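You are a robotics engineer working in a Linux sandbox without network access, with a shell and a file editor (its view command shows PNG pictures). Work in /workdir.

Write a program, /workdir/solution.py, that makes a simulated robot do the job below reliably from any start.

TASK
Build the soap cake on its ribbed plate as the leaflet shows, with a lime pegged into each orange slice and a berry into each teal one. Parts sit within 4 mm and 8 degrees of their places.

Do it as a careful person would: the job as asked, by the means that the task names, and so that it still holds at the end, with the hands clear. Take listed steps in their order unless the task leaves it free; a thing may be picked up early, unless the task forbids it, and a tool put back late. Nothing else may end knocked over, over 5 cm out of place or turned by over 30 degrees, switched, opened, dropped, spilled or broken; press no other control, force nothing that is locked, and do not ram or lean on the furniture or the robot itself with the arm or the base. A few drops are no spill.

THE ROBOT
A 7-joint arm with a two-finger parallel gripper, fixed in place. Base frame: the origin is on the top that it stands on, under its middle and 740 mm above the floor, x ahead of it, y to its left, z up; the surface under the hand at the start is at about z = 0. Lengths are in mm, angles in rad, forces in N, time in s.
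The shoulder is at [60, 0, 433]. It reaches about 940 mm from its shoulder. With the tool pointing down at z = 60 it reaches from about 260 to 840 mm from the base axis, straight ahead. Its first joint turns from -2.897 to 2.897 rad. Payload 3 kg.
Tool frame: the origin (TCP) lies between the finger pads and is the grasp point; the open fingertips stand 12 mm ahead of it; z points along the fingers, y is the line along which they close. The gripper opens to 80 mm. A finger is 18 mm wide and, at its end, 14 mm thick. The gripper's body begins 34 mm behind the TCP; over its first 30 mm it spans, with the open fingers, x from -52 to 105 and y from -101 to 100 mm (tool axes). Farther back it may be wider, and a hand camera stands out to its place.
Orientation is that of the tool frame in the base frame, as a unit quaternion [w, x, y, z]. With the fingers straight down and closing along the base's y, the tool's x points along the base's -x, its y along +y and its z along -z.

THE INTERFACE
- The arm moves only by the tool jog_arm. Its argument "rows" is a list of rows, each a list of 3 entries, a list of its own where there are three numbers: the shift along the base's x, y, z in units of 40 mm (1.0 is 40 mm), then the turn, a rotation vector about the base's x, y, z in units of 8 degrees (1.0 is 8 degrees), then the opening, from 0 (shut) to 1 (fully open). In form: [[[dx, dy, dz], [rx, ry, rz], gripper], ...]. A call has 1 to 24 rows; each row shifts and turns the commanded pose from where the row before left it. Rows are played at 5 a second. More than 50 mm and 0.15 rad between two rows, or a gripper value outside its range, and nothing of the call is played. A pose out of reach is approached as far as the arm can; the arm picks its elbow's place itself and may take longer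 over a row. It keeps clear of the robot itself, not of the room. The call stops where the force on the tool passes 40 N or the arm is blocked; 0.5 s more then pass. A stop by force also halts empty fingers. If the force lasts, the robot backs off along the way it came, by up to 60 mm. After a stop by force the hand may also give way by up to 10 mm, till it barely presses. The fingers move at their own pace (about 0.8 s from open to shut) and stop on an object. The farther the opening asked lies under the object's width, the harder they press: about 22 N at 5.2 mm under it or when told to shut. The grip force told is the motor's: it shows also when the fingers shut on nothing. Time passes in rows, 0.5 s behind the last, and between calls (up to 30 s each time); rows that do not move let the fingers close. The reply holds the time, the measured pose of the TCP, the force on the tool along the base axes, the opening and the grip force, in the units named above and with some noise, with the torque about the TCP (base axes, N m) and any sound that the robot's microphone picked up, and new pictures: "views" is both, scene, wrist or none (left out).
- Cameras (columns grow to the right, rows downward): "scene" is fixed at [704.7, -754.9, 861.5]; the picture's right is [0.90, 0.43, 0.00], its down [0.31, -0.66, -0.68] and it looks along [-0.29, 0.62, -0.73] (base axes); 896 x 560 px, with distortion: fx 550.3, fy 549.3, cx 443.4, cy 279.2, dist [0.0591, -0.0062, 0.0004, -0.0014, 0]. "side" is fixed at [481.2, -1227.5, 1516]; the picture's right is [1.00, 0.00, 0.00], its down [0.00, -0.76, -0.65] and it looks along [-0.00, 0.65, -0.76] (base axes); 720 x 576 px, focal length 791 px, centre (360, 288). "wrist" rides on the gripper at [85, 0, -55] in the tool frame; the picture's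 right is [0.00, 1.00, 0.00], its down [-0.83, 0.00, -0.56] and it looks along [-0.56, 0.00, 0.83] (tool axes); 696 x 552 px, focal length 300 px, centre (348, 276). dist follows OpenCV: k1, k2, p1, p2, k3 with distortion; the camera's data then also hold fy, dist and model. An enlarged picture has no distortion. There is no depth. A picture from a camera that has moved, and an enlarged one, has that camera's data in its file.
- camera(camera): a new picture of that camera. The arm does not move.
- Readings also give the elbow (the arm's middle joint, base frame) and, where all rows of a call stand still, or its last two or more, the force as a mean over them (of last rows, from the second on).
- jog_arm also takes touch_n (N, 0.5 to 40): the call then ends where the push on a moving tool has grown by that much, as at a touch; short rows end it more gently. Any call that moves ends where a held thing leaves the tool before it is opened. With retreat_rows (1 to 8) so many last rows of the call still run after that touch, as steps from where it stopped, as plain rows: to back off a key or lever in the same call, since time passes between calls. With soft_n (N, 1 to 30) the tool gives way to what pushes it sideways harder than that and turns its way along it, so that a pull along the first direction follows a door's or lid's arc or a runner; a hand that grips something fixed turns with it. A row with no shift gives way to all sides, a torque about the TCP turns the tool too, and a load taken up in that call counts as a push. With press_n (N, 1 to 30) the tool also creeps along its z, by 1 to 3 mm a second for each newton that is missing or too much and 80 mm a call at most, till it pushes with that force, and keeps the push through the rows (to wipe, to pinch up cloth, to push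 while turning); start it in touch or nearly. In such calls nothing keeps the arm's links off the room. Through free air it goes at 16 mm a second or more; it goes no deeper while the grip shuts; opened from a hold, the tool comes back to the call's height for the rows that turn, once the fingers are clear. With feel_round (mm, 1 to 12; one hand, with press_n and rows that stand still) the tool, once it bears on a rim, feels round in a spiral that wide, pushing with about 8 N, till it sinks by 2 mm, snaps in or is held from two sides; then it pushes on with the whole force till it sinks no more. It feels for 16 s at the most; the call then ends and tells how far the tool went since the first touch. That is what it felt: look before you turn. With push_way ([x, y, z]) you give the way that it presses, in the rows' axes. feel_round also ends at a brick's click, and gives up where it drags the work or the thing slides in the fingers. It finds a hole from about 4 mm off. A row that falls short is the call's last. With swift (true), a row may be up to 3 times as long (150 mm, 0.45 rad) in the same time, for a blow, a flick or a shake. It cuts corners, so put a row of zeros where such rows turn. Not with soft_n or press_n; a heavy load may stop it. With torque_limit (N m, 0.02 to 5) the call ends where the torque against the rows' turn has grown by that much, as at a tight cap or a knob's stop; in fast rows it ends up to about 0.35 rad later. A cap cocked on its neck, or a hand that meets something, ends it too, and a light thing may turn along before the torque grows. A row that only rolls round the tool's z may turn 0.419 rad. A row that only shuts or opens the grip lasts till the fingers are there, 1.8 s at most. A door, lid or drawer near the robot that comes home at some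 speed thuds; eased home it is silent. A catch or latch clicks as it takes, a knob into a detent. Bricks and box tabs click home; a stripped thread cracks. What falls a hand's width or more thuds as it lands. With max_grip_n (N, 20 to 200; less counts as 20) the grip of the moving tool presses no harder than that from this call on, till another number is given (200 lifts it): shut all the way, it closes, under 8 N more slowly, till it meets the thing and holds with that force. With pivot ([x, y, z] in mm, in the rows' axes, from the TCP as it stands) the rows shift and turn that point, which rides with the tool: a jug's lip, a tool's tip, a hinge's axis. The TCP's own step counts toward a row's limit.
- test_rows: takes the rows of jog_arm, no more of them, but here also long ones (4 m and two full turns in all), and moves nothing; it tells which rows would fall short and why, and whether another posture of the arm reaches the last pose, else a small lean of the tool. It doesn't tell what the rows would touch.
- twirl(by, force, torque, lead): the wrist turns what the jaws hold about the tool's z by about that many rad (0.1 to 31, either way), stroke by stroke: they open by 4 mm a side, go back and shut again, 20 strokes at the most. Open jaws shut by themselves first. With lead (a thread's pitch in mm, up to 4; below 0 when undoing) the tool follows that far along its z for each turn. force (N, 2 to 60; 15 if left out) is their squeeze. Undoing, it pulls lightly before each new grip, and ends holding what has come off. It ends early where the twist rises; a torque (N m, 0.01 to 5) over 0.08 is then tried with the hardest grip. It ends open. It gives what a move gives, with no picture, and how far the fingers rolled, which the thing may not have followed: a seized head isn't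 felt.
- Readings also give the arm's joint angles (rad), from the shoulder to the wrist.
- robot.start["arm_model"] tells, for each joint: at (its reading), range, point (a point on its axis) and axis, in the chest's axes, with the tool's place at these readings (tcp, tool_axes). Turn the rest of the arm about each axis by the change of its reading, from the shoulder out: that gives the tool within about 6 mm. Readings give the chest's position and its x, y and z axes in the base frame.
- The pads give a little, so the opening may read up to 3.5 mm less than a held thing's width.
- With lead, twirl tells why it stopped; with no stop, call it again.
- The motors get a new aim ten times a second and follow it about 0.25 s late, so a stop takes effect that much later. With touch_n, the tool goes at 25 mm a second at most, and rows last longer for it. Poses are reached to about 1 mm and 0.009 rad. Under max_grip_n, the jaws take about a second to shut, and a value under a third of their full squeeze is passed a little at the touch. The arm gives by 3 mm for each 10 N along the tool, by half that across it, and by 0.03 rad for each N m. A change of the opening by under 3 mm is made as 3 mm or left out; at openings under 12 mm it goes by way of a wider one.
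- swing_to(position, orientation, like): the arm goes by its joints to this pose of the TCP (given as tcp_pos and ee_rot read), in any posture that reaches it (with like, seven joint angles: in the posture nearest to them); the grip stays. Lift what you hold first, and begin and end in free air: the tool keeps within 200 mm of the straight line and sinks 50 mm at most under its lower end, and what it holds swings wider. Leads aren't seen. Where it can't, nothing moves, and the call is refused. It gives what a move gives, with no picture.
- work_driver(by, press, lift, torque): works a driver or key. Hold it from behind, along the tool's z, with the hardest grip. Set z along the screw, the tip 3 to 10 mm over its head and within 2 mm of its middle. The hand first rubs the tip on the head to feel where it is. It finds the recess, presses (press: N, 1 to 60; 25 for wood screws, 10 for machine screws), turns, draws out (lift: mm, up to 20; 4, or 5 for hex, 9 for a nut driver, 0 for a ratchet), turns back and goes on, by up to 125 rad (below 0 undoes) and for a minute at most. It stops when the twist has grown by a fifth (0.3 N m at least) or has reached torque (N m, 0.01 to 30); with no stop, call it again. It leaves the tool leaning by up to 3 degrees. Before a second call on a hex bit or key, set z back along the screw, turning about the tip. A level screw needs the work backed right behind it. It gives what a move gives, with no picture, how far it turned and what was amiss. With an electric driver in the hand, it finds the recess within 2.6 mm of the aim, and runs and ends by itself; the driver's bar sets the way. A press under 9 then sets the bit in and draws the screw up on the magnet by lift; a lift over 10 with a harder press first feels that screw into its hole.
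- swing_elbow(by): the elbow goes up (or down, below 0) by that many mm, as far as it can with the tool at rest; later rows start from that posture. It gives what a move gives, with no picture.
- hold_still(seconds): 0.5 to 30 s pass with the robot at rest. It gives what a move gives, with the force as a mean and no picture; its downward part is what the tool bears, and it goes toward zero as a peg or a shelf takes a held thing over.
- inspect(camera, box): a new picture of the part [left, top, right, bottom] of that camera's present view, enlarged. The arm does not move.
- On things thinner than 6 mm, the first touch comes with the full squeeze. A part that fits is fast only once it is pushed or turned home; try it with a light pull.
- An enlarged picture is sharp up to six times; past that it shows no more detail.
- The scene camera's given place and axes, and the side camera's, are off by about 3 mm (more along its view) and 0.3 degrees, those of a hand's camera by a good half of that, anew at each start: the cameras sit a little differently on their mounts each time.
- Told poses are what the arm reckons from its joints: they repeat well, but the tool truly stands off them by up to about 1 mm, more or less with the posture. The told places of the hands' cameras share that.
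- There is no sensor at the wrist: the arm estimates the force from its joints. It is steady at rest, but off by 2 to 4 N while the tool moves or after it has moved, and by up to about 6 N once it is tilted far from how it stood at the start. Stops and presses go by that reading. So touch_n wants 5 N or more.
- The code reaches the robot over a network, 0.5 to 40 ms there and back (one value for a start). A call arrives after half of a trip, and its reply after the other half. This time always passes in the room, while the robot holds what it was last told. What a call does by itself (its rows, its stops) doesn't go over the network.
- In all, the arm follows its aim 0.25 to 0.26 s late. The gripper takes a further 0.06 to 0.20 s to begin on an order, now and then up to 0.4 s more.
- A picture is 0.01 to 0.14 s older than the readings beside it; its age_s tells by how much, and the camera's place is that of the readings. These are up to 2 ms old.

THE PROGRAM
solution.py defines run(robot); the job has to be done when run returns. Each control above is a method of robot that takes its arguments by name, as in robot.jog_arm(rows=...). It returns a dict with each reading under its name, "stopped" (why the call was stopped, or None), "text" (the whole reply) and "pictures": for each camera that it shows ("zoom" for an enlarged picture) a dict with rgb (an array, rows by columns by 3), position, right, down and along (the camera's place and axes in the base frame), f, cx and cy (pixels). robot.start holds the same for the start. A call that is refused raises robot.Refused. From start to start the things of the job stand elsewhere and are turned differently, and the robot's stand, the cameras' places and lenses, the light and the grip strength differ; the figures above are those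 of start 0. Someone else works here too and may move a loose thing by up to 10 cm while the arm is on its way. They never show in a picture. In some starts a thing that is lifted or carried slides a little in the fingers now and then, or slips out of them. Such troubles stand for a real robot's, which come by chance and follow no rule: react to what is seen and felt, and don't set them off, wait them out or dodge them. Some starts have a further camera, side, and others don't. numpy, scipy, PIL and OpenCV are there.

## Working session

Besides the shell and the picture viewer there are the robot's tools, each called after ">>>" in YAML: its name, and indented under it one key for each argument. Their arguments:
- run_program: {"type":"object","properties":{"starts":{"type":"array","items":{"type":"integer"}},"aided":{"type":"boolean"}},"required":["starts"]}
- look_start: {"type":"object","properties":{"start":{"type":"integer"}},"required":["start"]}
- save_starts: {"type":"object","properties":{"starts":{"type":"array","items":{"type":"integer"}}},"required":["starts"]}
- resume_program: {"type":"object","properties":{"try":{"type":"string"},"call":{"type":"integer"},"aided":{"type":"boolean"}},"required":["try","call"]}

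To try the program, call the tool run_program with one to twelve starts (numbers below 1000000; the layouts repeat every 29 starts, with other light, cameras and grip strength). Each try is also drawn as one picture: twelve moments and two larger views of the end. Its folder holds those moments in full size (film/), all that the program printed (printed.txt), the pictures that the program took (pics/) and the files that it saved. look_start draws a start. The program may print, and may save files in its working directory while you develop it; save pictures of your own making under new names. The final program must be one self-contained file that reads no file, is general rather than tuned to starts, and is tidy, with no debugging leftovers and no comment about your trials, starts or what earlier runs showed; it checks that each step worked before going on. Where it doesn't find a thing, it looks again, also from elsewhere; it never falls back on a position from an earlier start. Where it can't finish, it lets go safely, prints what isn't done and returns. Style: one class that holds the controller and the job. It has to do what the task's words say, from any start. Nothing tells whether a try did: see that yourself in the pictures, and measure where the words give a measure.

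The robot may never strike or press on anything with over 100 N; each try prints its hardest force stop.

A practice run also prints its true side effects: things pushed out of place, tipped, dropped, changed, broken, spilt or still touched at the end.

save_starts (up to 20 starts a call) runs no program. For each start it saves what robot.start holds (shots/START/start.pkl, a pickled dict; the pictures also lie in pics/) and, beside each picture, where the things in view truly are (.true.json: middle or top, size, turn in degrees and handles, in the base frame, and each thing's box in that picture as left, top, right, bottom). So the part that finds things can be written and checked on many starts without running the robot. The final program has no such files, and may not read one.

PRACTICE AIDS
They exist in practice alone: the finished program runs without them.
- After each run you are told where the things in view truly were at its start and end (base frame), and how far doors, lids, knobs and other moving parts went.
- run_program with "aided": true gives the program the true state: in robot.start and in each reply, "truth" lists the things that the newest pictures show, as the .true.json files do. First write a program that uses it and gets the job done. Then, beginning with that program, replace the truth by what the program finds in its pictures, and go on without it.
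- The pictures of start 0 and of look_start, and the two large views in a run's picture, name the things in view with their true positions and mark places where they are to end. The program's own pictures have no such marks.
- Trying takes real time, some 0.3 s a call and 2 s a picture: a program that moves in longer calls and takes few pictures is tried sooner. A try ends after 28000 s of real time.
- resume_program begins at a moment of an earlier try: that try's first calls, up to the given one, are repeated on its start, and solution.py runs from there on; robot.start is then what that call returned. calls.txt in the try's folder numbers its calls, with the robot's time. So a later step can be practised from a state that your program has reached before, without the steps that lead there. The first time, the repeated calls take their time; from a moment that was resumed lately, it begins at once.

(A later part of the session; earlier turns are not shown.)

```bash
cd /workdir; cat src/3_plan.py src/4_grasp.py
```

```text
def blank_ground(centre, level):
    """A flat height map, a cell to the mm."""
    return Record(origin=np.round(centre[:2]) - 750, height=np.full((1500, 1500), level, np.float32), grown={})


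def with_parts(ground, parts):
    """A copy of a height map with these parts on it."""
    ground = Record(origin=ground.origin, height=ground.height.copy(), grown={})
    for part in parts:
        for piece in SHAPES[part.kind]:
            paint(ground, carry(part.pose, piece))
    return ground


def slab(size, top):
    return lattice((-size[0] / 2, size[0] / 2), (-size[1] / 2, size[1] / 2), (0, top))


def leaflet_pieces(views):
    """The leaflet's plane (positive in front), and pieces that wrap it and bar the wall behind it."""
    points = find_leaflet(views)
    if len(points) < 25:
        raise RuntimeError("the leaflet is not to be seen")
    centre = points.mean(0)
    normal = np.linalg.svd(points - centre, full_matrices=False)[2][2]
    normal = normal * np.sign(normal[2])
    across, front = unit(np.cross(Z, normal)), unit(normal * [1, 1, 0])
    slope = normal[2] / (normal @ front)
    foot = frame(front, across, Z, centre * [1, 1, 0] + front * slope * centre[2])
    low, high = np.percentile((points - centre) @ across, (0.5, 99.5))
    offsets, contrast = np.arange(high - LEAFLET_HALF + 15, low + LEAFLET_HALF - 15), 0
    for view in views:
        for side in (1, -1):
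            edge = lattice([0], offsets + side * LEAFLET_HALF, np.arange(20, 220, 5))
            edge[:, 0] = -slope * edge[:, 2]
            inner, outer = (project(view, carry(foot, edge + Y * side * step))[0] for step in (-4, 4))
            pixels = np.array([inner, outer])
            shown = (in_picture(view, pixels) * sample(uncovered(view), pixels)).min(0)
            contrast -= (np.clip(np.diff(sample(brightness(view), pixels), axis=0)[0], -0.2, 0.2) * shown)
    foot = foot @ shift(Y * offsets[contrast.reshape(len(offsets), -1).sum(1).argmax()] if len(offsets) else 0 * Y)
    back = -slope * LEAFLET_TOP
    sheet = [[x, y, z] for x, z in ((3, 0), (back + 3, LEAFLET_TOP), (back - 30, LEAFLET_TOP), (back - 30, 0))
             for y in (-LEAFLET_HALF - 6, LEAFLET_HALF + 6)]
    wall = lattice((back - 260, back - 48), (-900, 900), (0, 900))
    return np.r_[normal, -normal @ centre], [carry(foot, sheet), carry(foot, wall)]


def in_sight(ground, place, eye):
    """Whether nothing but the thing at a place stands between it and an eye."""
    ray = place + np.arange(45, 250, 3)[:, None] * unit(eye - place)
    return min(headroom(ground, ray, 1), body_room(ray)) > 8


def worth_a_view(spot, eye, ground):
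    way = unit(eye - spot.place)
    return (length(eye - spot.place) < 480 and way[2] > 0.5 and len(spot.views) < 4
            and in_sight(ground, spot.place, eye)
            and all(way @ unit(view.camera[:3, 3] - spot.place) < np.cos(14 * DEG) for view in spot.views))


def well_seen(spot):
    ways = np.array([unit(view.camera[:3, 3] - spot.place) for view in spot.views])
    return len(ways) > 2 and (ways @ ways.T).min() < np.cos(30 * DEG)


# ---------------------------------------------------------------- planning

GRIP_FORCE = 25
LEAFLET_HALF, LEAFLET_TOP = 210, 275
TRAVEL_FLOOR, TRAVEL_GAP, TRAVEL_MARGIN = 75.0, 14.0, 12
LONGEST_SWING = (1, 1, 1, 1, 1.3, 1.3, 2)
FINGER_GAP, HOVER, TABLE_DROP, PEG_DROP = 1.0, 48.0, 3.0, 9.0
# By how much a part may lean when it is let go: lying on the mat, and with its peg in a hole.
TABLE_GIVE, PEG_GIVE = 21 * DEG, 15 * DEG
# The cake keeps the hand from what lies this near to its middle.
CAKE_SHADOW = 170
# The slants at which the hand may come down, each for the last stretch and for the way over it; plumb first.
SLANTS, LAST_STRETCH = ((0, 0), (0, 0.25), (0, 0.6), (0, 1.2), (0.85, 0.85)), 6
TOUCH_FORCE, EMPTY_WIDTH = 8, 4
MOST_IDLE_STEPS, MOST_DELIVERIES = 36, 3
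# Offsets at which a part is tried in its seat: slices and the core, then toppings.
NUDGES = ([(0, 0), (0.8, 1), (0.8, -1), (-1, 0), (2, 0), (-0.6, 1.8), (-0.6, -1.8), (1.6, 2.3), (1.6, -2.3), (0.5, 0)],
          [(0, 0), (2, 0), (-2, 0), (0, 2), (0, -2), (4, 0), (-4, 0)])


def cake_slots(plate):
    """The eighteen places of the cake; a topping's place is the hole of its base."""
    slots = [Record(kind=SLICES[index % 2], base=None,
                    pose=plate @ turn(Z, angle) @ shift([SLICE_RADIUS, 0, PLATE_FLOOR]))
             for index, angle in enumerate(steps(8))]
    slots.append(Record(kind="core", base=None, pose=plate @ shift(Z * PLATE_FLOOR)))
    topping = {"orange": "lime", "teal": "berry", "core": "cream"}
    return slots + [Record(kind=topping[base.kind], base=base,
                           pose=base.pose @ shift(HOLES[base.kind] - Z * PEG_LENGTH) @ turn(Z, np.pi / 2))
                    for base in slots]


def clear_postures(ground, tool, near, stickiness=0.03):
    """Postures for a tool pose that keep the arm off the height map; easy ones that are like a given one first."""
    options = postures(tool)
    if not len(options):
        return options
    order = np.argsort(awkwardness(options) + stickiness * ((options - near) ** 2).sum(1))
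    options = options[order[np.unique((np.linspace(0, 1, 30) ** 1.5 * (len(order) - 1)).astype(int))]]
    return options[(headroom(ground, arm_points(options), TRAVEL_MARGIN) > 8) & (arm_body_room(options) > 0)]


def best_posture(ground, tool, near, stickiness=0.03):
    return next(iter(clear_postures(ground, tool, near, stickiness)), None)


def way_is_clear(ground, way, points):
    """Whether swings through postures keep hand, load and arm over the height map; the ends may be a little tight."""
    joints = np.concatenate([np.linspace(a, b, int(np.abs(b - a).max() / 0.03) + 7) for a, b in zip(way, way[1:])])
    points, arm = carry(arm_frames(joints)[2], points), arm_points(joints)
    room = np.min([headroom(ground, points, TRAVEL_MARGIN), headroom(ground, arm, TRAVEL_MARGIN) + 10,
                   body_room(points) - BODY_GAP, arm_body_room(joints)], 0)
    return (room > np.minimum(np.clip(room[-1] - 2, -2, 4), room[0] - 2 + 0.5 * np.arange(len(room)))).all()


def clear_way(ground, start, goal, points):
    """A list of postures that leads clear from one to another, straight or by way of others; or None."""
    def raised(joints, z):
        tool = arm_frames(joints)[2]
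        lifted = best_posture(ground, shift(Z * max(z - tool[2, 3], 0)) @ tool, joints, 3.0)
        return joints if lifted is None else lifted

    def homed(joints):
        place = arm_frames(joints)[2][:3, 3] - SHOULDER
        return np.array([np.arctan2(place[1], place[0]), -0.2, 0, 2.4, 0, 0.94, joints[6]])

    def candidates():
        yield [goal]
        for z in (200, 300, 400):
            ends = [raised(start, z), raised(goal, z)]
            yield from ([ends[0], goal], [ends[1], goal], ends + [goal])
        yield [raised(start, 300), homed(start), homed(goal), raised(goal, 300), goal]
        chance = np.random.default_rng(0)
        for spread in np.linspace(0.1, 0.5, 200):
            shares = np.sort(chance.random((chance.integers(1, 3), 1)), 0)
            bends = start + shares * (goal - start) + chance.normal(0, spread, (len(shares), 7))
            yield [*np.clip(bends, LIMITS[:, 0] + 0.1, LIMITS[:, 1] - 0.1), goal]

    return next((way for way in candidates() if way_is_clear(ground, [start] + way, points)), None)


# ---------------------------------------------------------------- planning grasps

def farthest(points, axis):
    """The spot of a shape that lies farthest out along an axis."""
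    extent = points @ axis
    return points[extent > extent.max() - 0.3].mean(0)


def pinch(centre, axis, width, cost):
    """A way to pinch a part: the two spots that the pads touch, the line along which they close, and a cost."""
    axis = unit(np.array(axis))
    return centre + np.outer((-0.5, 0.5), width * axis), axis, cost


def lime_pinches():
    """By the faces, from tip to tip, or from the peg's end to the rind; a lime that lies flat is not quite level."""
    body, _, peg = SHAPES["lime"]
    faces = ((0, 29.5, 0), (9, 28, 1.5), (-9, 28, 1.5), (0, 32.5, 3), (8, 31, 4), (-8, 31, 4),
             (15, 26, 6), (-15, 26, 6), (17, 24.5, 9), (-17, 24.5, 9))
    lines = [pinch((0, y, z), X, 12.9 - abs(y) / 18, cost) for y, z, cost in faces]
    for skew, z in lattice(np.array([12, -12, 20, -20]) * DEG, (29.5, 32)):
        lines.append(pinch((0, 0, z), carry(turn(Z, skew), X), 12.9 + 18 * abs(np.sin(skew)), 12 * abs(skew) + z - 28))
    for axis in unit(lattice((0, 0.07, -0.07), [1], (0, 0.2, -0.2, 0.4, -0.4))):
        lines.append((np.array([farthest(body, -axis), farthest(body, axis)]), axis, 1 + 6 * abs(axis[1] * axis[2])))
    for axis in unit(lattice((0, 0.1, -0.1), (0, 0.27, -0.27, 0.58, -0.58, 1, -1), [1])):
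        lines.append((np.array([farthest(peg, -axis), farthest(body, axis)]), axis, 1 + 3 * axis[1] ** 2))
    return lines


def slice_pinches():
    """Top to bottom, across the wide end, from the narrow end or a flank to the far side, or corner to corner."""
    lines = [pinch((4, 0, 20), Z, 39.6, 0.3)]
    for z, extra in ((24.5, 0), (31, 0.2), (34.5, 0.5), (12, 0.6)):
        lines += [pinch((0, 0, z), X, 52.7, extra), pinch((20.7, 0, z), Y, 59, 1 + extra)]
        lines += [pinch((10.3, 4.3 * side, z), (0.382, 0.924 * side, 0), 54.5, 0.6 + extra) for side in (1, -1)]
    for side, z, angle in lattice((1, -1), (28, 36.5), (37, 40, 43.5)):
        corners = np.array([(-26.4, -10.05 * side, z), (20.7, 29.5 * side, z)])
        lines.append((corners, carry(turn(Z, side * angle * DEG), X), 6))
    return lines


def pinches(kind):
    if kind == "lime":
        return lime_pinches()
    if kind in SLICES:
        return slice_pinches()
    heights, width = {"core": ((51.7, 29), 54.3), "berry": ((22.5,), 19.8), "cream": ((19,), 32)}[kind]
    lines = [pinch((0, 0, z), axis, width, 0) for z in heights for axis in ring(1, 0, 20)[:10]]
    if kind == "berry":
        lines += [pinch((0, 0, 22.5), axis, 21, 2.5) for rise in (0.35, 0.7) for axis in ring(1, rise, 16)]
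        lines.append(pinch((0, 0, 16.5), Z, 33, 1.5))
    return lines


def grasp_table(kind, lines):
    """Grasps along lines, from every side and with various spots of the pads: the part's poses in the tool frame,
    the widths and the costs."""
    rim = lattice(np.linspace(-1, 1, 5), [0], [1]) * ((6.4, 0, 9.4) if kind == "lime" else (5, 0, 9))
    spots = np.r_[lattice((-5, 0, 5), [0], (0, 3.5, 6, 8)), lattice((-2.5, 2.5), [0], [8]), rim]
    turns = turn(Y, steps(144 if kind == "lime" else 96 if kind in SLICES else 48))[:, None] @ shift(-spots)
    holds, widths, costs = [], [], []
    for ends, axis, cost in lines:
        ahead = unit(np.cross(np.cross(axis, X if abs(axis[2]) > 0.7 else -Z), axis))
        tools = frame(np.cross(axis, ahead), axis, ahead, ends.mean(0)) @ turns
        options = np.linalg.inv([tools, tools @ turn(Z, np.pi)]).reshape(-1, 4, 4)
        on_pads = (np.abs(carry(options, ends)[..., ::2]) < PAD_REACH).all((1, 2))
        options = options[on_pads & (carry(options, CORNERS[kind])[..., 2].min(1) > -28)]
        holds.append(options.astype(np.float32))
        widths.append(np.full(len(options), (ends[1] - ends[0]) @ axis))
        costs.append(cost + (length(carry(options, ends.mean(0)) - PAD_MIDDLE) / 7) ** 2)
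    return np.concatenate(holds), np.concatenate(widths), np.concatenate(costs)


GRASPS = {kind: grasp_table(kind, pinches(kind)) for kind in RECIPE}
# Pinches far askew to a lime's faces, which may squeeze it out instead of turning it square.
SKEW_GRASPS = grasp_table("lime", [pinch((0, 0, 28.5), carry(turn(Z, skew * DEG), X), 0.8 * abs(skew), 0.4 * abs(skew))
                                   for skew in (28, -28, 35, -35)])
# Ways to straddle a lime's rind that are too high to hold it, but low enough to push it.
STRADDLES = grasp_table("lime", [pinch((0, 0, z), carry(turn(Z, skew * DEG), Y), 47, 2 * z + abs(skew))
                                 for skew, z in lattice((15, -15, 21, -21, 27, -27), np.arange(22, 28))])


def squared(kind, hold, width):
    """The hold and the width once the fingers have closed: they turn a lime's faces square to the pads."""
    if kind != "lime" or abs(hold[1, 0]) < 0.8:
        return hold, width
    axis = np.cross(hold[:3, 0], Y) * np.sign(hold[1, 0])
    return turned_in_place(kind, hold, unit(axis) * np.arcsin(length(axis))), min(width, 12.9)


def hand_room(ground, tools, opening, margin, stride=1):
    """How far the hand could sink before it came too near to the height map or to the robot's own body."""
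    fingers, body = carry(tools, finger_points(opening, stride)), carry(tools, BODY_SKIN[::2 * stride - 1])
    room = np.minimum(headroom(ground, fingers, margin), headroom(ground, body, margin + 5) - margin / 5)
    room -= FINGER_GAP
    return np.minimum(room, hand_body_room(tools, opening, stride))


def lean_cost(tools):
    """Grows as the hand leans, most where one finger or the camera gets low."""
    lean, slant, camera_dip = np.pi - tilt(tools), np.abs(tools[..., 2, 1]), np.maximum(-tools[..., 2, 0], 0)
    cost = (lean / (45 * DEG)) ** 2 + (slant / 0.3) ** 2 + 0.6 * camera_dip
    return np.where((lean < 82 * DEG) & (slant < 0.43), cost, np.inf)


def drop_cost(height):
    """Grows with the height over its goal at which a part is let go."""
    height = np.maximum(height, 0)
    return 0.1 * height + (height / 6) ** 2


def rough_costs(maps, tools, widths, drop):
    """Quick costs of hand poses, infinite for those that are plainly blocked or out of reach."""
    span = carry(tools, -207 * Z) - SHOULDER
    axial = (span * tools[:, :3, 2]).sum(1)
    stretch = np.hypot(axial, np.sqrt(length(span) ** 2 - axial ** 2) - 88)
    facing = (unit(span * [1, 1, 0]) * tools[:, :3, 0]).sum(1)
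    costs = lean_cost(tools) + (np.maximum(stretch - 675, 0) / 22) ** 2 + 0.05 * (1 + facing)
    costs[stretch > 716] = np.inf
    misgivings = sum(np.maximum(4 - length(carry(tools, 40 * np.eye(3)) - carry(failed, 40 * np.eye(3))).max(1) / 5, 0)
                     for failed in maps.failed)
    costs += np.where(misgivings < 7, misgivings, np.inf)
    hopeful = np.flatnonzero(np.isfinite(costs))
    for first in range(0, len(hopeful), 2000):
        batch = hopeful[first:first + 2000]
        room = hand_room(maps.low, tools[batch], np.broadcast_to(widths, costs.shape)[batch] + 6, 1, 7)
        costs[batch[room < -drop]] = np.inf
    return costs


def on_way(way, heights):
    """The shifts at given heights on a way, which is given by its shifts from the lowest up."""
    return np.stack([np.interp(heights, way[:, 2], way[:, axis]) for axis in (0, 1)] + [heights], -1)


def ways_out(maps, tool, opening, load, up, slants):
    """Clear ways from a pose to a hover over it, plumb or slanting away from the robot."""
    points = hand_points(opening, load)
    lift = max(HOVER, TRAVEL_GAP - headroom(maps.high, carry(tool, points), TRAVEL_MARGIN))
    aside, heights = unit(np.cross(tool[:3, 1], Z)), lift * np.linspace(0.1, 1, 20) ** 2
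    aside *= np.sign(aside @ (tool[:3, 3] - SHOULDER))
    for low, high in slants:
        way = np.cumsum([0 * up, LAST_STRETCH * (up + low * aside), (lift - LAST_STRETCH) * (up + high * aside)], 0)
        tools = shift(on_way(way, heights)) @ tool
        path = carry(tools, points)
        if hand_body_room(tools, opening).min() < 0 or body_room(path[5:]).min() < BODY_GAP:
            continue
        if not way[:, :2].any() or (all(headroom(maps.low, path, 2) > np.minimum(heights - 2, FINGER_GAP))
                                    and headroom(maps.high, path[-1], TRAVEL_MARGIN) > 4):
            yield way


def approach(maps, tool, width, load, drop=0, free=False):
    """How the hand comes down to a pose, or to within a drop of it: plumb or, if free to, aslant. None if it cannot."""
    # Fingers that close along a slope need a wider opening to pass a part on a plumb way.
    plumb_gap = 5 + 2 * (12 - load[:, 2].min()) * abs(tool[2, 1] / tool[2, 2])
    options = []
    for cost, margin, gap in ((0, 7, 26), (0.15, 6, 14), (0.5, 4, 10), (1.0, 2, 8), (2.0, 1, 6)):
        opening = min(width + gap, 80)
        raised = max(-hand_room(maps.low, tool, np.array([width, opening]), margin).min(), 0)
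        if raised <= drop and (free or opening - width >= plumb_gap):
            options.append((cost + drop_cost(raised), opening, raised))
    if not options:
        return None
    cost, opening, raised = min(options)
    tool = shift(Z * raised) @ tool
    up = Z if opening - width >= plumb_gap else (Z - tool[2, 1] * tool[:3, 1]) / (1 - tool[2, 1] ** 2)
    lows = clear_postures(maps.low, tool, maps.near)[:9:2]
    for way in ways_out(maps, tool, opening, load, up, SLANTS if free else SLANTS[:1]) if len(lows) else ():
        for joints in lows:
            hover = best_posture(maps.high, shift(way[-1]) @ tool, joints, 3.0)
            if hover is None:
                break
            change = np.abs(hover - joints).max()
            if change < 1.3:
                cost += 0.5 * awkwardness(joints) + length(way[-1, :2]) / way[-1, 2] + 8 * max(change - 0.6, 0)
                return Record(tool=tool, opening=opening, raised=raised, way=way, hover=hover, cost=cost)
    return None


def make_goals(poses, drop, give=0.0, floor=-np.inf):
    """Poses for a part, the height and the lean at which it may be let go, and the level of a top under the fingers."""
    return Record(poses=poses, drop=drop, give=give, floor=floor)


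def tippings(goals):
    """The angles by which a part may be off its goal about the pinch line when it is let go, and their costs."""
    shares = np.linspace(-1, 1, 7) if goals.give else np.zeros(1)
    return shares * goals.give, 2 * shares ** 2


def delivery_costs(holds, goals):
    """The least that it can cost to let go of a part at the goals, for each of many holds."""
    least, grasps = np.full(len(holds), np.inf), np.linalg.inv(holds)
    for angle, extra in zip(*tippings(goals)):
        tools = goals.poses[0] @ turn(holds[:, 1, :3] * angle) @ grasps
        raised = goals.floor + FINGER_GAP - tools[:, 2, 3] + np.abs(tools[:, 2, :3]) @ (9, 0, 12)
        least = np.where(raised <= goals.drop, np.minimum(least, lean_cost(tools) + drop_cost(raised) + extra), least)
    return least


def delivery_options(maps, kind, hold, width, goals):
    """The most promising poses in which a held part could be let go, each with a quick cost."""
    angles, extras = tippings(goals)
    poses = goals.poses @ turn(hold[1, :3], angles)[:, None]
    lowest = (poses[..., 2, :3] @ CORNERS[kind].T).min(-1)
    poses = (shift((lowest[len(angles) // 2] - lowest)[..., None] * Z) @ poses).reshape(-1, 4, 4)
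    costs = rough_costs(maps, poses @ np.linalg.inv(hold), width, goals.drop) + np.repeat(extras, len(goals.poses))
    return [(poses[index], costs[index]) for index in np.argsort(costs)[:24] if np.isfinite(costs[index])]


def best_delivery(maps, kind, hold, width, goals, options=None):
    """The cheapest approach that brings a held part to one of the goals, or None."""
    best = None
    for pose, cost in options or delivery_options(maps, kind, hold, width, goals):
        if best and cost > best.cost - 0.1:
            break
        option = approach(maps, pose @ np.linalg.inv(hold), width, carry(hold, CORNERS[kind]), goals.drop)
        if option and (best is None or option.cost + cost < best.cost):
            best = Record(**{**vars(option), "cost": option.cost + cost}, goal=pose)
    return best


def best_pick(maps, kind, pose, goals, grasps=None):
    """The cheapest approach to a part with a grasp that can also bring it to one of the goals, or None."""
    if not len(goals.poses):
        return None
    holds, widths, costs = grasps or GRASPS[kind]
    usable = np.isfinite(lean_cost(pose[:3, :3] @ np.swapaxes(holds[:, :3, :3], 1, 2)))
    holds, widths, costs = holds[usable].astype(float), widths[usable], costs[usable]
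    later = delivery_costs(holds, goals)
    holds, widths, costs, later = (values[np.isfinite(later)] for values in (holds, widths, costs, later))
    tools = pose @ np.linalg.inv(holds)
    costs = costs + rough_costs(maps, tools, widths, 0)
    best, patience = None, 400
    for index in np.argsort(costs + later)[:np.isfinite(costs).sum()]:
        if patience < 0 or best and costs[index] + later[index] > best.cost - 0.3:
            break
        roomy = hand_room(maps.low, tools[index], widths[index] + 6, 1) >= 0
        closed = squared(kind, holds[index], widths[index])
        options = roomy and delivery_options(maps, kind, *closed, goals)
        pick = options and approach(maps, tools[index], widths[index], carry(holds[index], CORNERS[kind]), free=True)
        delivery = pick and best_delivery(maps, kind, *closed, goals, options)
        patience -= (1 if options else 0.1) * (10 if best else 1)
        if delivery and (best is None or costs[index] + pick.cost + delivery.cost < best.cost):
            best = Record(**{**vars(pick), "cost": costs[index] + pick.cost + delivery.cost},
                          hold=holds[index], width=widths[index], goals=goals, delivery=delivery, grasps=grasps)
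    return best


def free_spots(maps):
    """A few places on the mat, within easy reach, away from the cake and with the most room round them."""
    level = maps.low.height[::5, ::5]
    places = maps.low.origin + 5 * np.moveaxis(np.indices(level.shape), 0, -1)
    flat, room = (5 * cv2.distanceTransform(mask.astype(np.uint8), cv2.DIST_L2, 5)
                  for mask in (level == MAT_TOP, level <= MAT_TOP))
    score = np.minimum(room, 130) - 0.5 * np.maximum(np.abs(length(places - SHOULDER[:2]) - 470) - 100, 0)
    score[(flat < 42) | (length(places - maps.plate[:2, 3]) < CAKE_SHADOW + 15)] = -np.inf
    spots = []
    while len(spots) < 3 and np.isfinite(score.max()):
        spots.append(np.r_[places.reshape(-1, 2)[score.argmax()], MAT_TOP])
        score[length(places - spots[-1][:2]) < 70] = -np.inf
    return np.array(spots).reshape(-1, 3)


def resting_goals(kind, rest, spots, give=0.0):
    """Goals for a part that is to rest in a given way on one of the spots, with several headings."""
    lying = rest @ shift(-MIDDLE[kind])
    lying = shift(-Z * carry(lying, CORNERS[kind])[:, 2].min()) @ lying
    poses = (shift(spots)[:, None] @ turn(Z, steps(8)) @ lying).reshape(-1, 4, 4)
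    return make_goals(poses, TABLE_DROP, give)


def table_goals(maps, kind, most_tilt):
    """Goals for laying a part on the mat, the most upright first; a lying one may be let go at a lean."""
    spots = free_spots(maps)
    for rest in RESTS[kind]:
        for roll in steps(10 if kind in ROUND and tilt(rest) > 0 else 2 if kind == "lime" else 1):
            if tilt(rest) < most_tilt:
                yield resting_goals(kind, rest @ turn(Z, roll), spots, TABLE_GIVE * (abs(rest[0, 2]) > 0.5))


def last_resort_goals(maps, kind, hold):
    """Goals for a part that hangs askew in the fingers: it is set on the mat as it is, and left to settle."""
    yield resting_goals(kind, turn(X, np.pi) @ shift(-hold[:3, 3]) @ hold, free_spots(maps), TABLE_GIVE)


def variants(kind, pose):
    """The poses in which a part looks the same as in the given one."""
    return pose @ turn(Z, steps(36 if kind in ROUND else 2 if kind == "lime" else 1))


def sits_in(part, slot):
    return (part.kind == slot.kind and length(middle(part.kind, part.pose) - middle(slot.kind, slot.pose)) < 3
            and tilt(part.pose) < 6 * DEG and (slot.base is not None or part.pose[2, 3] < slot.pose[2, 3] + 1.3)
            and (variants(slot.kind, slot.pose)[:, :3, 0] @ part.pose[:3, 0]).max() > np.cos(6 * DEG))


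def is_vacant(ground, slot):
    body = SHAPES[slot.kind][0]
    inner = np.concatenate([body * [share, share, 1] for share in (0.1, 0.35, 0.6, 0.8)])
    return headroom(ground, carry(slot.pose, inner), 0) > -6
```

```bash
cd /workdir; cat src/6_job.py
```

```text
    # ------------------------------------------------------------ choosing the next move

    def part_in(self, slot):
        return next((part for part in self.parts if sits_in(part, slot)), None)

    def empty_slots(self):
        return sorted((slot for slot in self.slots if not self.part_in(slot)), key=lambda slot: RECIPE.index(slot.kind))

    def loose_parts(self):
        return besides(self.parts, [self.part_in(slot) for slot in self.slots])

    def maps(self, without=()):
        return Record(low=self.ground(without), high=self.airspace(), near=self.joints, failed=self.failed,
                      plate=self.plate)

    def cake_goals(self, maps, kind, pose):
        """Goals on the cake for a part that is due, the best kind first."""
        empty = self.empty_slots()
        vacant = [slot for slot in empty if is_vacant(maps.low, slot)]
        slots = [slot for slot in vacant if slot.kind == kind == empty[0].kind]
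        if not slots:
            return
        poses = np.concatenate([variants(kind, slot.pose) for slot in slots])
        if kind not in TOPPINGS:
            yield from (make_goals(poses, drop) for drop in (0, 8))
            return
        floor = poses[:, 2, 3].min() + PEG_LENGTH
        yield make_goals(poses, 5, 0, floor)
        if kind != "lime" or pose[2, 3] > floor - 20 and tilt(pose) < 30 * DEG:
            yield make_goals(poses, PEG_DROP, PEG_GIVE, floor)
            return
        # A lime that can only be held by its tips goes crosswise into a hole and is set right with a second grasp.
        for slots in (slots, [slot for slot in vacant if slot.kind == "berry"]):
            poses = np.reshape([slot.pose @ turn(Z, steps(24)) for slot in slots], (-1, 4, 4))
            yield make_goals(poses, PEG_DROP, PEG_GIVE, floor)

    def plan_onto_cake(self, part, maps):
        picks = (best_pick(maps, part.kind, part.pose, goals) for goals in self.cake_goals(maps, part.kind, part.pose))
        return next(filter(None, picks), None)

    def plan_regrasp(self, part, maps):
        """A pick that lays a part on the mat so that the next grasp can finish it, or at least more upright."""
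        kind, spots = part.kind, free_spots(maps)
        for rest in RESTS[kind]:
            goals = resting_goals(kind, rest, spots)
            if tilt(rest) < tilt(part.pose) + 15 * DEG and best_pick(maps, kind, part.pose, goals):
                sequels = [self.plan_onto_cake(Record(kind=kind, pose=pose), maps) for pose in goals.poses[:16]]
                costs = np.array([sequel.cost if sequel else np.inf for sequel in sequels])
                goals.poses = goals.poses[:16][costs < costs.min() + 1.5]
                pick = best_pick(maps, kind, part.pose, goals)
                if pick:
                    return pick
        lower = list(table_goals(maps, kind, tilt(part.pose) - 20 * DEG))
        if kind in SLICES and tilt(part.pose) > 60 * DEG:
            # A slice on its side is rolled toward its narrow end, from where it can be set upright.
            lower += [resting_goals(kind, rest, spots, TABLE_GIVE * (rest[2, 0] < 0.9))
                      for rest in RESTS[kind][1:] if rest[2, 0] > part.pose[2, 0] + 0.3]
        return next(filter(None, (best_pick(maps, kind, part.pose, goals) for goals in lower)), None)

    def plan_set_aside(self, part, maps, grasps=None):
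        """A pick that moves a part, lying as it does, to a free spot."""
        spots = free_spots(maps)
        spots = spots[length(spots - part.pose[:3, 3]) > 60]
        goals = resting_goals(part.kind, shift(-part.pose[:3, 3]) @ part.pose, spots)
        return best_pick(maps, part.kind, part.pose, goals, grasps)

    def plan_rescue(self, part, maps):
        """For a standing lime that no sure grasp fits: a skew pinch, or an approach to turn it on its peg."""
        standing = part.kind == "lime" and tilt(part.pose) < 10 * DEG and part.pose[2, 3] < BOARD_TOP + 5
        if standing and not self.plan_set_aside(part, Record(**{**vars(maps), "failed": []})):
            return self.plan_set_aside(part, maps, SKEW_GRASPS) or self.plan_set_aside(part, maps, STRADDLES)
        return None

    def in_the_way(self, part, pegged_too=False):
        """The loose, later or, if asked, pegged parts that keep the hand from a part, or that part from its place."""
        settled = [other for other in besides(self.parts, self.loose_parts())
                   if RECIPE.index(other.kind) <= RECIPE.index("core" if pegged_too else part.kind)]
        maps = self.maps(besides(self.parts, settled))
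        direct = not pegged_too and self.plan_onto_cake(part, maps)
        pick = direct or self.plan_set_aside(part, maps)
        if not pick:
            return []
        load, void = carry(pick.hold, CORNERS[part.kind]), blank_ground(part.pose[:3, 3], -1000)
        points = np.concatenate([carry(end.tool, hand_points(end.opening, np.r_[load, (load + load.mean(0)) / 2]))
                                 for end in ((pick, pick.delivery) if direct else (pick,))])
        return [other for other in besides(self.parts, settled + [part])
                if headroom(with_parts(void, [other]), points, 4) < FINGER_GAP]

    def attempts(self, due):
        """Planners with their parts: straight onto the cake, else for a regrasp, else to make room."""
        lying = [part for part in self.loose_parts() if part.kind in TOPPINGS and tilt(part.pose) > 60 * DEG]
        shaded = [part for part in lying if length((part.pose - self.plate)[:2, 3]) < CAKE_SHADOW]
        fallen = [part for part in shaded if part.pose[2, 3] > PLATE_FLOOR + SLICE_HEIGHT - 5]
        for part in shaded if len(self.empty_slots()) > 15 else besides(fallen, due):
            yield self.plan_set_aside, part
            yield from ((self.plan_set_aside, other) for other in self.in_the_way(part))
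        for part in due:
            yield self.plan_onto_cake, part
            if not besides([part], lying):
                yield self.plan_regrasp, part
        yield from ((self.plan_regrasp, part) for part in besides(due, lying))
        yield from ((self.plan_set_aside, other) for part in due for other in self.in_the_way(part))
        yield from ((self.plan_set_aside, part) for part in due)
        yield from ((self.plan_set_aside, other) for part in fallen for other in self.in_the_way(part, pegged_too=True))
        yield from ((self.plan_rescue, part) for part in due)

    def next_pick(self):
        """The part to take next and how. Awkward parts go first, while there is a choice of places."""
        kind = self.empty_slots()[0].kind
        due = sorted((part for part in self.loose_parts() if part.kind == kind),
                     key=lambda part: (part.pose[2, 3] < 45, -round(tilt(part.pose), 1), -length(part.pose[:2, 3])))
        for planner, part in self.attempts(due):
            plan = planner(part, self.maps([part]))
            if plan:
                return part, plan
        self.failed, self.parts = [], besides(self.parts, due)
        self.study([Record(kind=kind, place=middle(kind, part.pose), views=[]) for part in due])
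        raise RuntimeError(f"no grasp for any {kind} part")

    # ------------------------------------------------------------ picking and placing

    def fit_closely(self, kind, pose, information, slack):
        """Fits a part to one enlarged view. Returns its pose and the fit's support."""
        view = self.zoom(middle(kind, pose), REACH[kind] + 18)
        return fit([view], kind, pose, information, slack) if view else (pose, 0.0)

    def check_reach(self, tool):
        if "would fall short" in self.robot.test_rows(rows=self.rows_to(tool, 40)[:24])["text"]:
            self.failed.append(tool)
            raise RuntimeError("the arm cannot go straight down here")

    def descend(self, tool, stages, way=np.zeros((1, 3))):
        """Goes down to a pose in stages of (height over it, mm a row). Returns how far over it the hand ends."""
        for height, step in stages:
            if not self.glide(shift(on_way(way, height)) @ tool, step, touch_n=TOUCH_FORCE):
                break
        return self.tool[2, 3] - tool[2, 3]

    def withdraw(self, *shifts):
        for pose in shift(shifts) @ self.tool:
            self.glide(pose, 12)

    def hover(self, plan):
        try:
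            self.travel(plan.hover)
        except RuntimeError:
            if not self.load_lost():
                self.failed.append(plan.tool)
            raise

    def reach_for(self, part, plan):
        """Looks at a part from above and brings the open fingers down round it."""
        self.set_grip(plan.opening)
        self.hover(plan)
        self.rest()
        pose, support = self.fit_closely(part.kind, part.pose, trust([5, 5, 0.3, 0.3, 0.3, 10]), 6.0)
        if support < 0.4:
            self.failed.append(plan.tool)
            self.forget(part)
            self.search(part.pose[:3, 3])
            raise RuntimeError(f"the {part.kind} part does not show where it was")
        moved, part.pose = length(middle(part.kind, pose) - middle(part.kind, part.pose)), pose
        tool = pose @ np.linalg.inv(plan.hold)
        if moved > 3 or length(turn_between(tool, plan.tool)) > 8 * DEG and part.kind not in ROUND:
            raise RuntimeError(f"the {part.kind} part has shifted")
        self.check_reach(tool)
        self.forget(part)
        if self.descend(tool, ((35, 5), (LAST_STRETCH, 3), (0, 1.5), (0, 1.5)), plan.way) > 2.5:
            self.give_up(part, plan)

    def give_up(self, part, plan):
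        self.failed.append(plan.tool)
        self.set_grip(plan.opening)
        self.withdraw(*plan.way[1:])
        self.search(part.pose[:3, 3])
        raise RuntimeError(f"the fingers missed the {part.kind} part")

    def swivel(self, lime, plan):
        """Turns a lime on its peg with a slow push at its far tip."""
        self.reach_for(lime, plan)
        start = self.tool
        push = -np.sign(lime.pose[:3, 1] @ start[:3, 2]) * lime.pose[:3, 1] * (self.reading["width"] / 2 - 5)
        self.glide(shift(push) @ start, 1.5, touch_n=TOUCH_FORCE)
        self.glide(shift(-10 * unit(push)) @ self.tool, 3)
        self.withdraw(*plan.way[1:])
        self.find_again("lime", middle("lime", lime.pose))

    def pick(self, part, plan):
        """Takes a part and lifts it."""
        self.reach_for(part, plan)
        self.set_grip(0)
        hold = np.linalg.inv(self.tool) @ part.pose
        hold[1, 3] = plan.hold[1, 3]
        hold, width = squared(part.kind, hold, plan.width)
        if not width - 6 < self.reading["width"] < plan.width + 2.5:
            self.give_up(part, plan)
        self.load = Record(kind=part.kind, hold=hold, width=width, gauge=self.reading["width"], tries=0,
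                           aim=plan.delivery.tool, goals=Record(**{**vars(plan.goals), "drop": plan.goals.drop + 1.5}))
        self.withdraw(*plan.way[1:])
        self.check_load()

    def check_load(self):
        """Measures how the load lies in the fingers, or searches for it if it has slipped out."""
        load = self.load
        self.rest()
        if abs(self.reading["width"] - load.gauge) > 1.5:
            self.rest(2.0)
        load.gauge = self.reading["width"]
        if load.gauge < EMPTY_WIDTH:
            self.load, place = None, self.tool[:3, 3]
            self.unsure |= length((self.tool - self.plate)[:2, 3]) < 180
            self.set_grip(80)
            self.search(place)
            raise RuntimeError(f"the {load.kind} part slipped out of the fingers")
        pose = self.tool @ load.hold
        view = self.zoom(middle(load.kind, pose), REACH[load.kind] + 18)
        if view:
            load.hold = np.linalg.inv(view.tool) @ fit_in_hand(view, load.kind, view.tool @ load.hold)

    def plan_delivery(self, maps):
        """An approach that brings the load to where it was picked for or, failing that, to a free spot."""
        load = self.load
        load.tries += 1
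        if load.tries <= MOST_DELIVERIES:
            plan = best_delivery(maps, load.kind, load.hold, load.width, load.goals)
            if plan:
                return plan
            self.failed.append(load.aim)
        for goals in chain(table_goals(maps, load.kind, np.pi), last_resort_goals(maps, load.kind, load.hold)):
            plan = best_delivery(maps, load.kind, load.hold, load.width, goals)
            if plan:
                return plan
        raise RuntimeError(f"no place to put the {load.kind} part")

    def deliver(self):
        """Carries the load to its place, lets go of it there and looks how it has come to rest."""
        load, maps = self.load, self.maps()
        plan = self.plan_delivery(maps)
        planned = load.hold
        try:
            self.hover(plan)
        finally:
            self.check_load()
        if distance_between(load.kind, planned, load.hold) > 4:
            raise RuntimeError(f"the {load.kind} part slid in the fingers")
        goal = plan.goal
        slot = min(self.slots, key=lambda slot: length((slot.pose - goal)[:3, 3]))
        slot = slot if length((slot.pose - goal)[:3, 3]) < 9 else None
        if slot and slot.base:
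            view = self.zoom(carry(slot.pose, Z * PEG_LENGTH), 25)
            self.measure_holes([slot], [view] if view else [], 0.3)
            goal[:3, 3] = slot.pose[:3, 3]
        self.lower(goal, plan.raised, maps.low, NUDGES[load.kind in TOPPINGS] if slot else [(0, 0)])
        self.set_grip(plan.opening)
        self.load = None
        self.withdraw(Z * HOVER)
        self.rest()
        if slot:
            self.confirm(load.kind, goal)
        else:
            self.find_again(load.kind, middle(load.kind, goal))

    def lower(self, goal, raised, ground, nudges):
        """Sets the load gently into its seat; where it meets an edge, it is lifted and tried a little aside."""
        load = self.load
        entry = max(-headroom(ground, carry(goal, CORNERS[load.kind]), 4), raised)
        axes = goal if load.kind in SLICES else upright_axes(self.tool)
        self.check_reach(shift(Z * raised) @ goal @ np.linalg.inv(load.hold))
        for nudge in nudges:
            tool = shift(axes[:3, :2] @ nudge) @ goal @ np.linalg.inv(load.hold)
            stages = [(height, step) for height, step in ((entry + 9, 5), (entry + 3, 2))
                      if height < self.tool[2, 3] - tool[2, 3] + 1]
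            short = self.descend(tool, stages + [(raised or -0.7, 1.5)])
            seated = short < (max(9.5, raised + 1.1) if load.kind in TOPPINGS else raised + 1.6)
            seated |= nudge is nudges[-1] and short < 5
            if seated and abs(self.reading["width"] - load.gauge) < 1.5:
                return
            self.withdraw(Z * 4)
            self.check_load()
        self.failed.append(tool)
        self.unsure = True
        self.withdraw(Z * HOVER)
        raise RuntimeError(f"the {load.kind} part does not go into its place")

    # ------------------------------------------------------------ checking the work

    def confirm(self, kind, pose):
        """Looks whether the part that was let go is in its slot; if it is not, searches for it."""
        place = middle(kind, pose)
        if kind in HOLES:
            hole = carry(pose, HOLES[kind])
            seen = locate_hole([view for view in [self.zoom(hole, 30)] if view], hole, (3, 3, 0.1))
            pose = None if seen is None else shift(seen - hole) @ pose
        else:
            upright = shift(pose[:3, 3]) @ turn(Z, np.arctan2(pose[1, 0], pose[0, 0]))
            pose, support = self.fit_closely(kind, upright, trust([1, 1, 1, 2, 2, 10]), 4.0)
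            pose = pose if support > 0.4 else None
        if pose is None:
            self.unsure = True
            self.find_again(kind, place)
            raise RuntimeError(f"the {kind} part does not show in its place")
        self.parts.append(Record(kind=kind, pose=pose))
        self.unsure |= all(slot.kind != kind for slot in self.empty_slots())

    def measure_holes(self, slots, views, height_doubt):
        """Moves toppings' places, and the parts under them, to the holes that the views show.

        Returns the parts whose holes do not show. What all holes stand too high or too low by is the camera's error.
        """
        bases, unseen = [self.part_in(slot.base) for slot in slots], []
        for slot, base in zip(slots, bases):
            hole = carry(base.pose, HOLES[base.kind])
            seen = locate_hole(views, hole, (3, 3, height_doubt))
            if seen is None:
                unseen.append(base)
            else:
                base.pose, slot.pose[:3, 3] = shift(seen - hole) @ base.pose, seen - Z * PEG_LENGTH
        found = besides(bases, unseen)
        error = np.median([base.pose[2, 3] - PLATE_FLOOR for base in found] + [0])
        for base in found:
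            base.pose = shift(-Z * error) @ base.pose
        return unseen

    def inspect(self):
        """Looks the cake over from three sides, measuring the open holes and the toppings."""
        centre, count = carry(self.plate, Z * (PLATE_FLOOR + SLICE_HEIGHT)), len(self.parts)
        views = [view for view in (self.zoom(centre, 95) for _ in self.tour(centre, 3, 220, (58, 72), 1.0)) if view]
        if len(views) < 2:
            raise RuntimeError("the cake cannot be looked over")
        self.unsure = False
        for part in self.parts:
            if part.kind in TOPPINGS and length((part.pose - self.plate)[:2, 3]) < 80:
                part.pose, support = fit(views, part.kind, part.pose, trust([3, 3, 3, 4, 4, 10]), 4.0)
                if support < 0.35:
                    self.forget(part)
        ground = self.ground()
        vacant = [slot for slot in self.slots if slot.base and self.part_in(slot.base) and is_vacant(ground, slot)]
        self.parts = besides(self.parts, self.measure_holes(vacant, views, 1))
        if len(self.parts) < count:
            self.search(centre)

    # ------------------------------------------------------------ the job

    def step(self):
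        """Does the one thing that the state of the work calls for. True once the cake is complete."""
        if self.load:
            return self.deliver()
        if not self.slots:
            return self.survey()
        empty = self.empty_slots()
        due = empty[0].kind if empty else None
        lost = [kind for kind in RECIPE if self.missing(kind)]
        if self.unsure:
            return self.inspect()
        if lost and (self.searches == 0 or due in lost and all(part.kind != due for part in self.loose_parts())):
            places = carry(self.mat, [(0, 0, 0), (280, 0, 0), (-280, 0, 0), (0, 200, 0), (0, -200, 0)])
            self.search(places[self.searches % len(places)])
            if any(self.missing(kind) for kind in lost):
                raise RuntimeError(f"not found yet: {', '.join(filter(self.missing, RECIPE))}")
        elif empty:
            part, plan = self.next_pick()
            (self.swivel if plan.grasps is STRADDLES else self.pick)(part, plan)
        return not empty

    def let_go(self):
        """Puts a load down where that is safe, else straight below, and lifts the hand clear."""
        for _ in range(2):
            if self.load:
                self.load.tries = MOST_DELIVERIES
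                with suppress(RuntimeError):
                    self.deliver()
        if self.load:
            self.glide(shift(-Z * self.tool[2, 3]) @ self.tool, 1.5, touch_n=TOUCH_FORCE)
            self.set_grip(self.reading["width"] + 12)
        self.withdraw(Z * HOVER)

    def build(self):
        """Works step by step until the cake is complete, or until many steps have brought it no further."""
        idle, fewest = 0, np.inf
        while idle < MOST_IDLE_STEPS:
            try:
                if self.step():
                    print("The cake is complete.")
                    return
            except (RuntimeError, ValueError, self.robot.Refused) as setback:
                print(f"Setback: {setback}.")
            idle += 1
            if self.slots and len(self.empty_slots()) < fewest:
                idle, fewest = 0, len(self.empty_slots())
            elif idle == MOST_IDLE_STEPS // 2:
                self.failed = []
        self.let_go()
        print("Not done:", ", ".join(slot.kind for slot in self.empty_slots()) or "the cake could not be checked")
```

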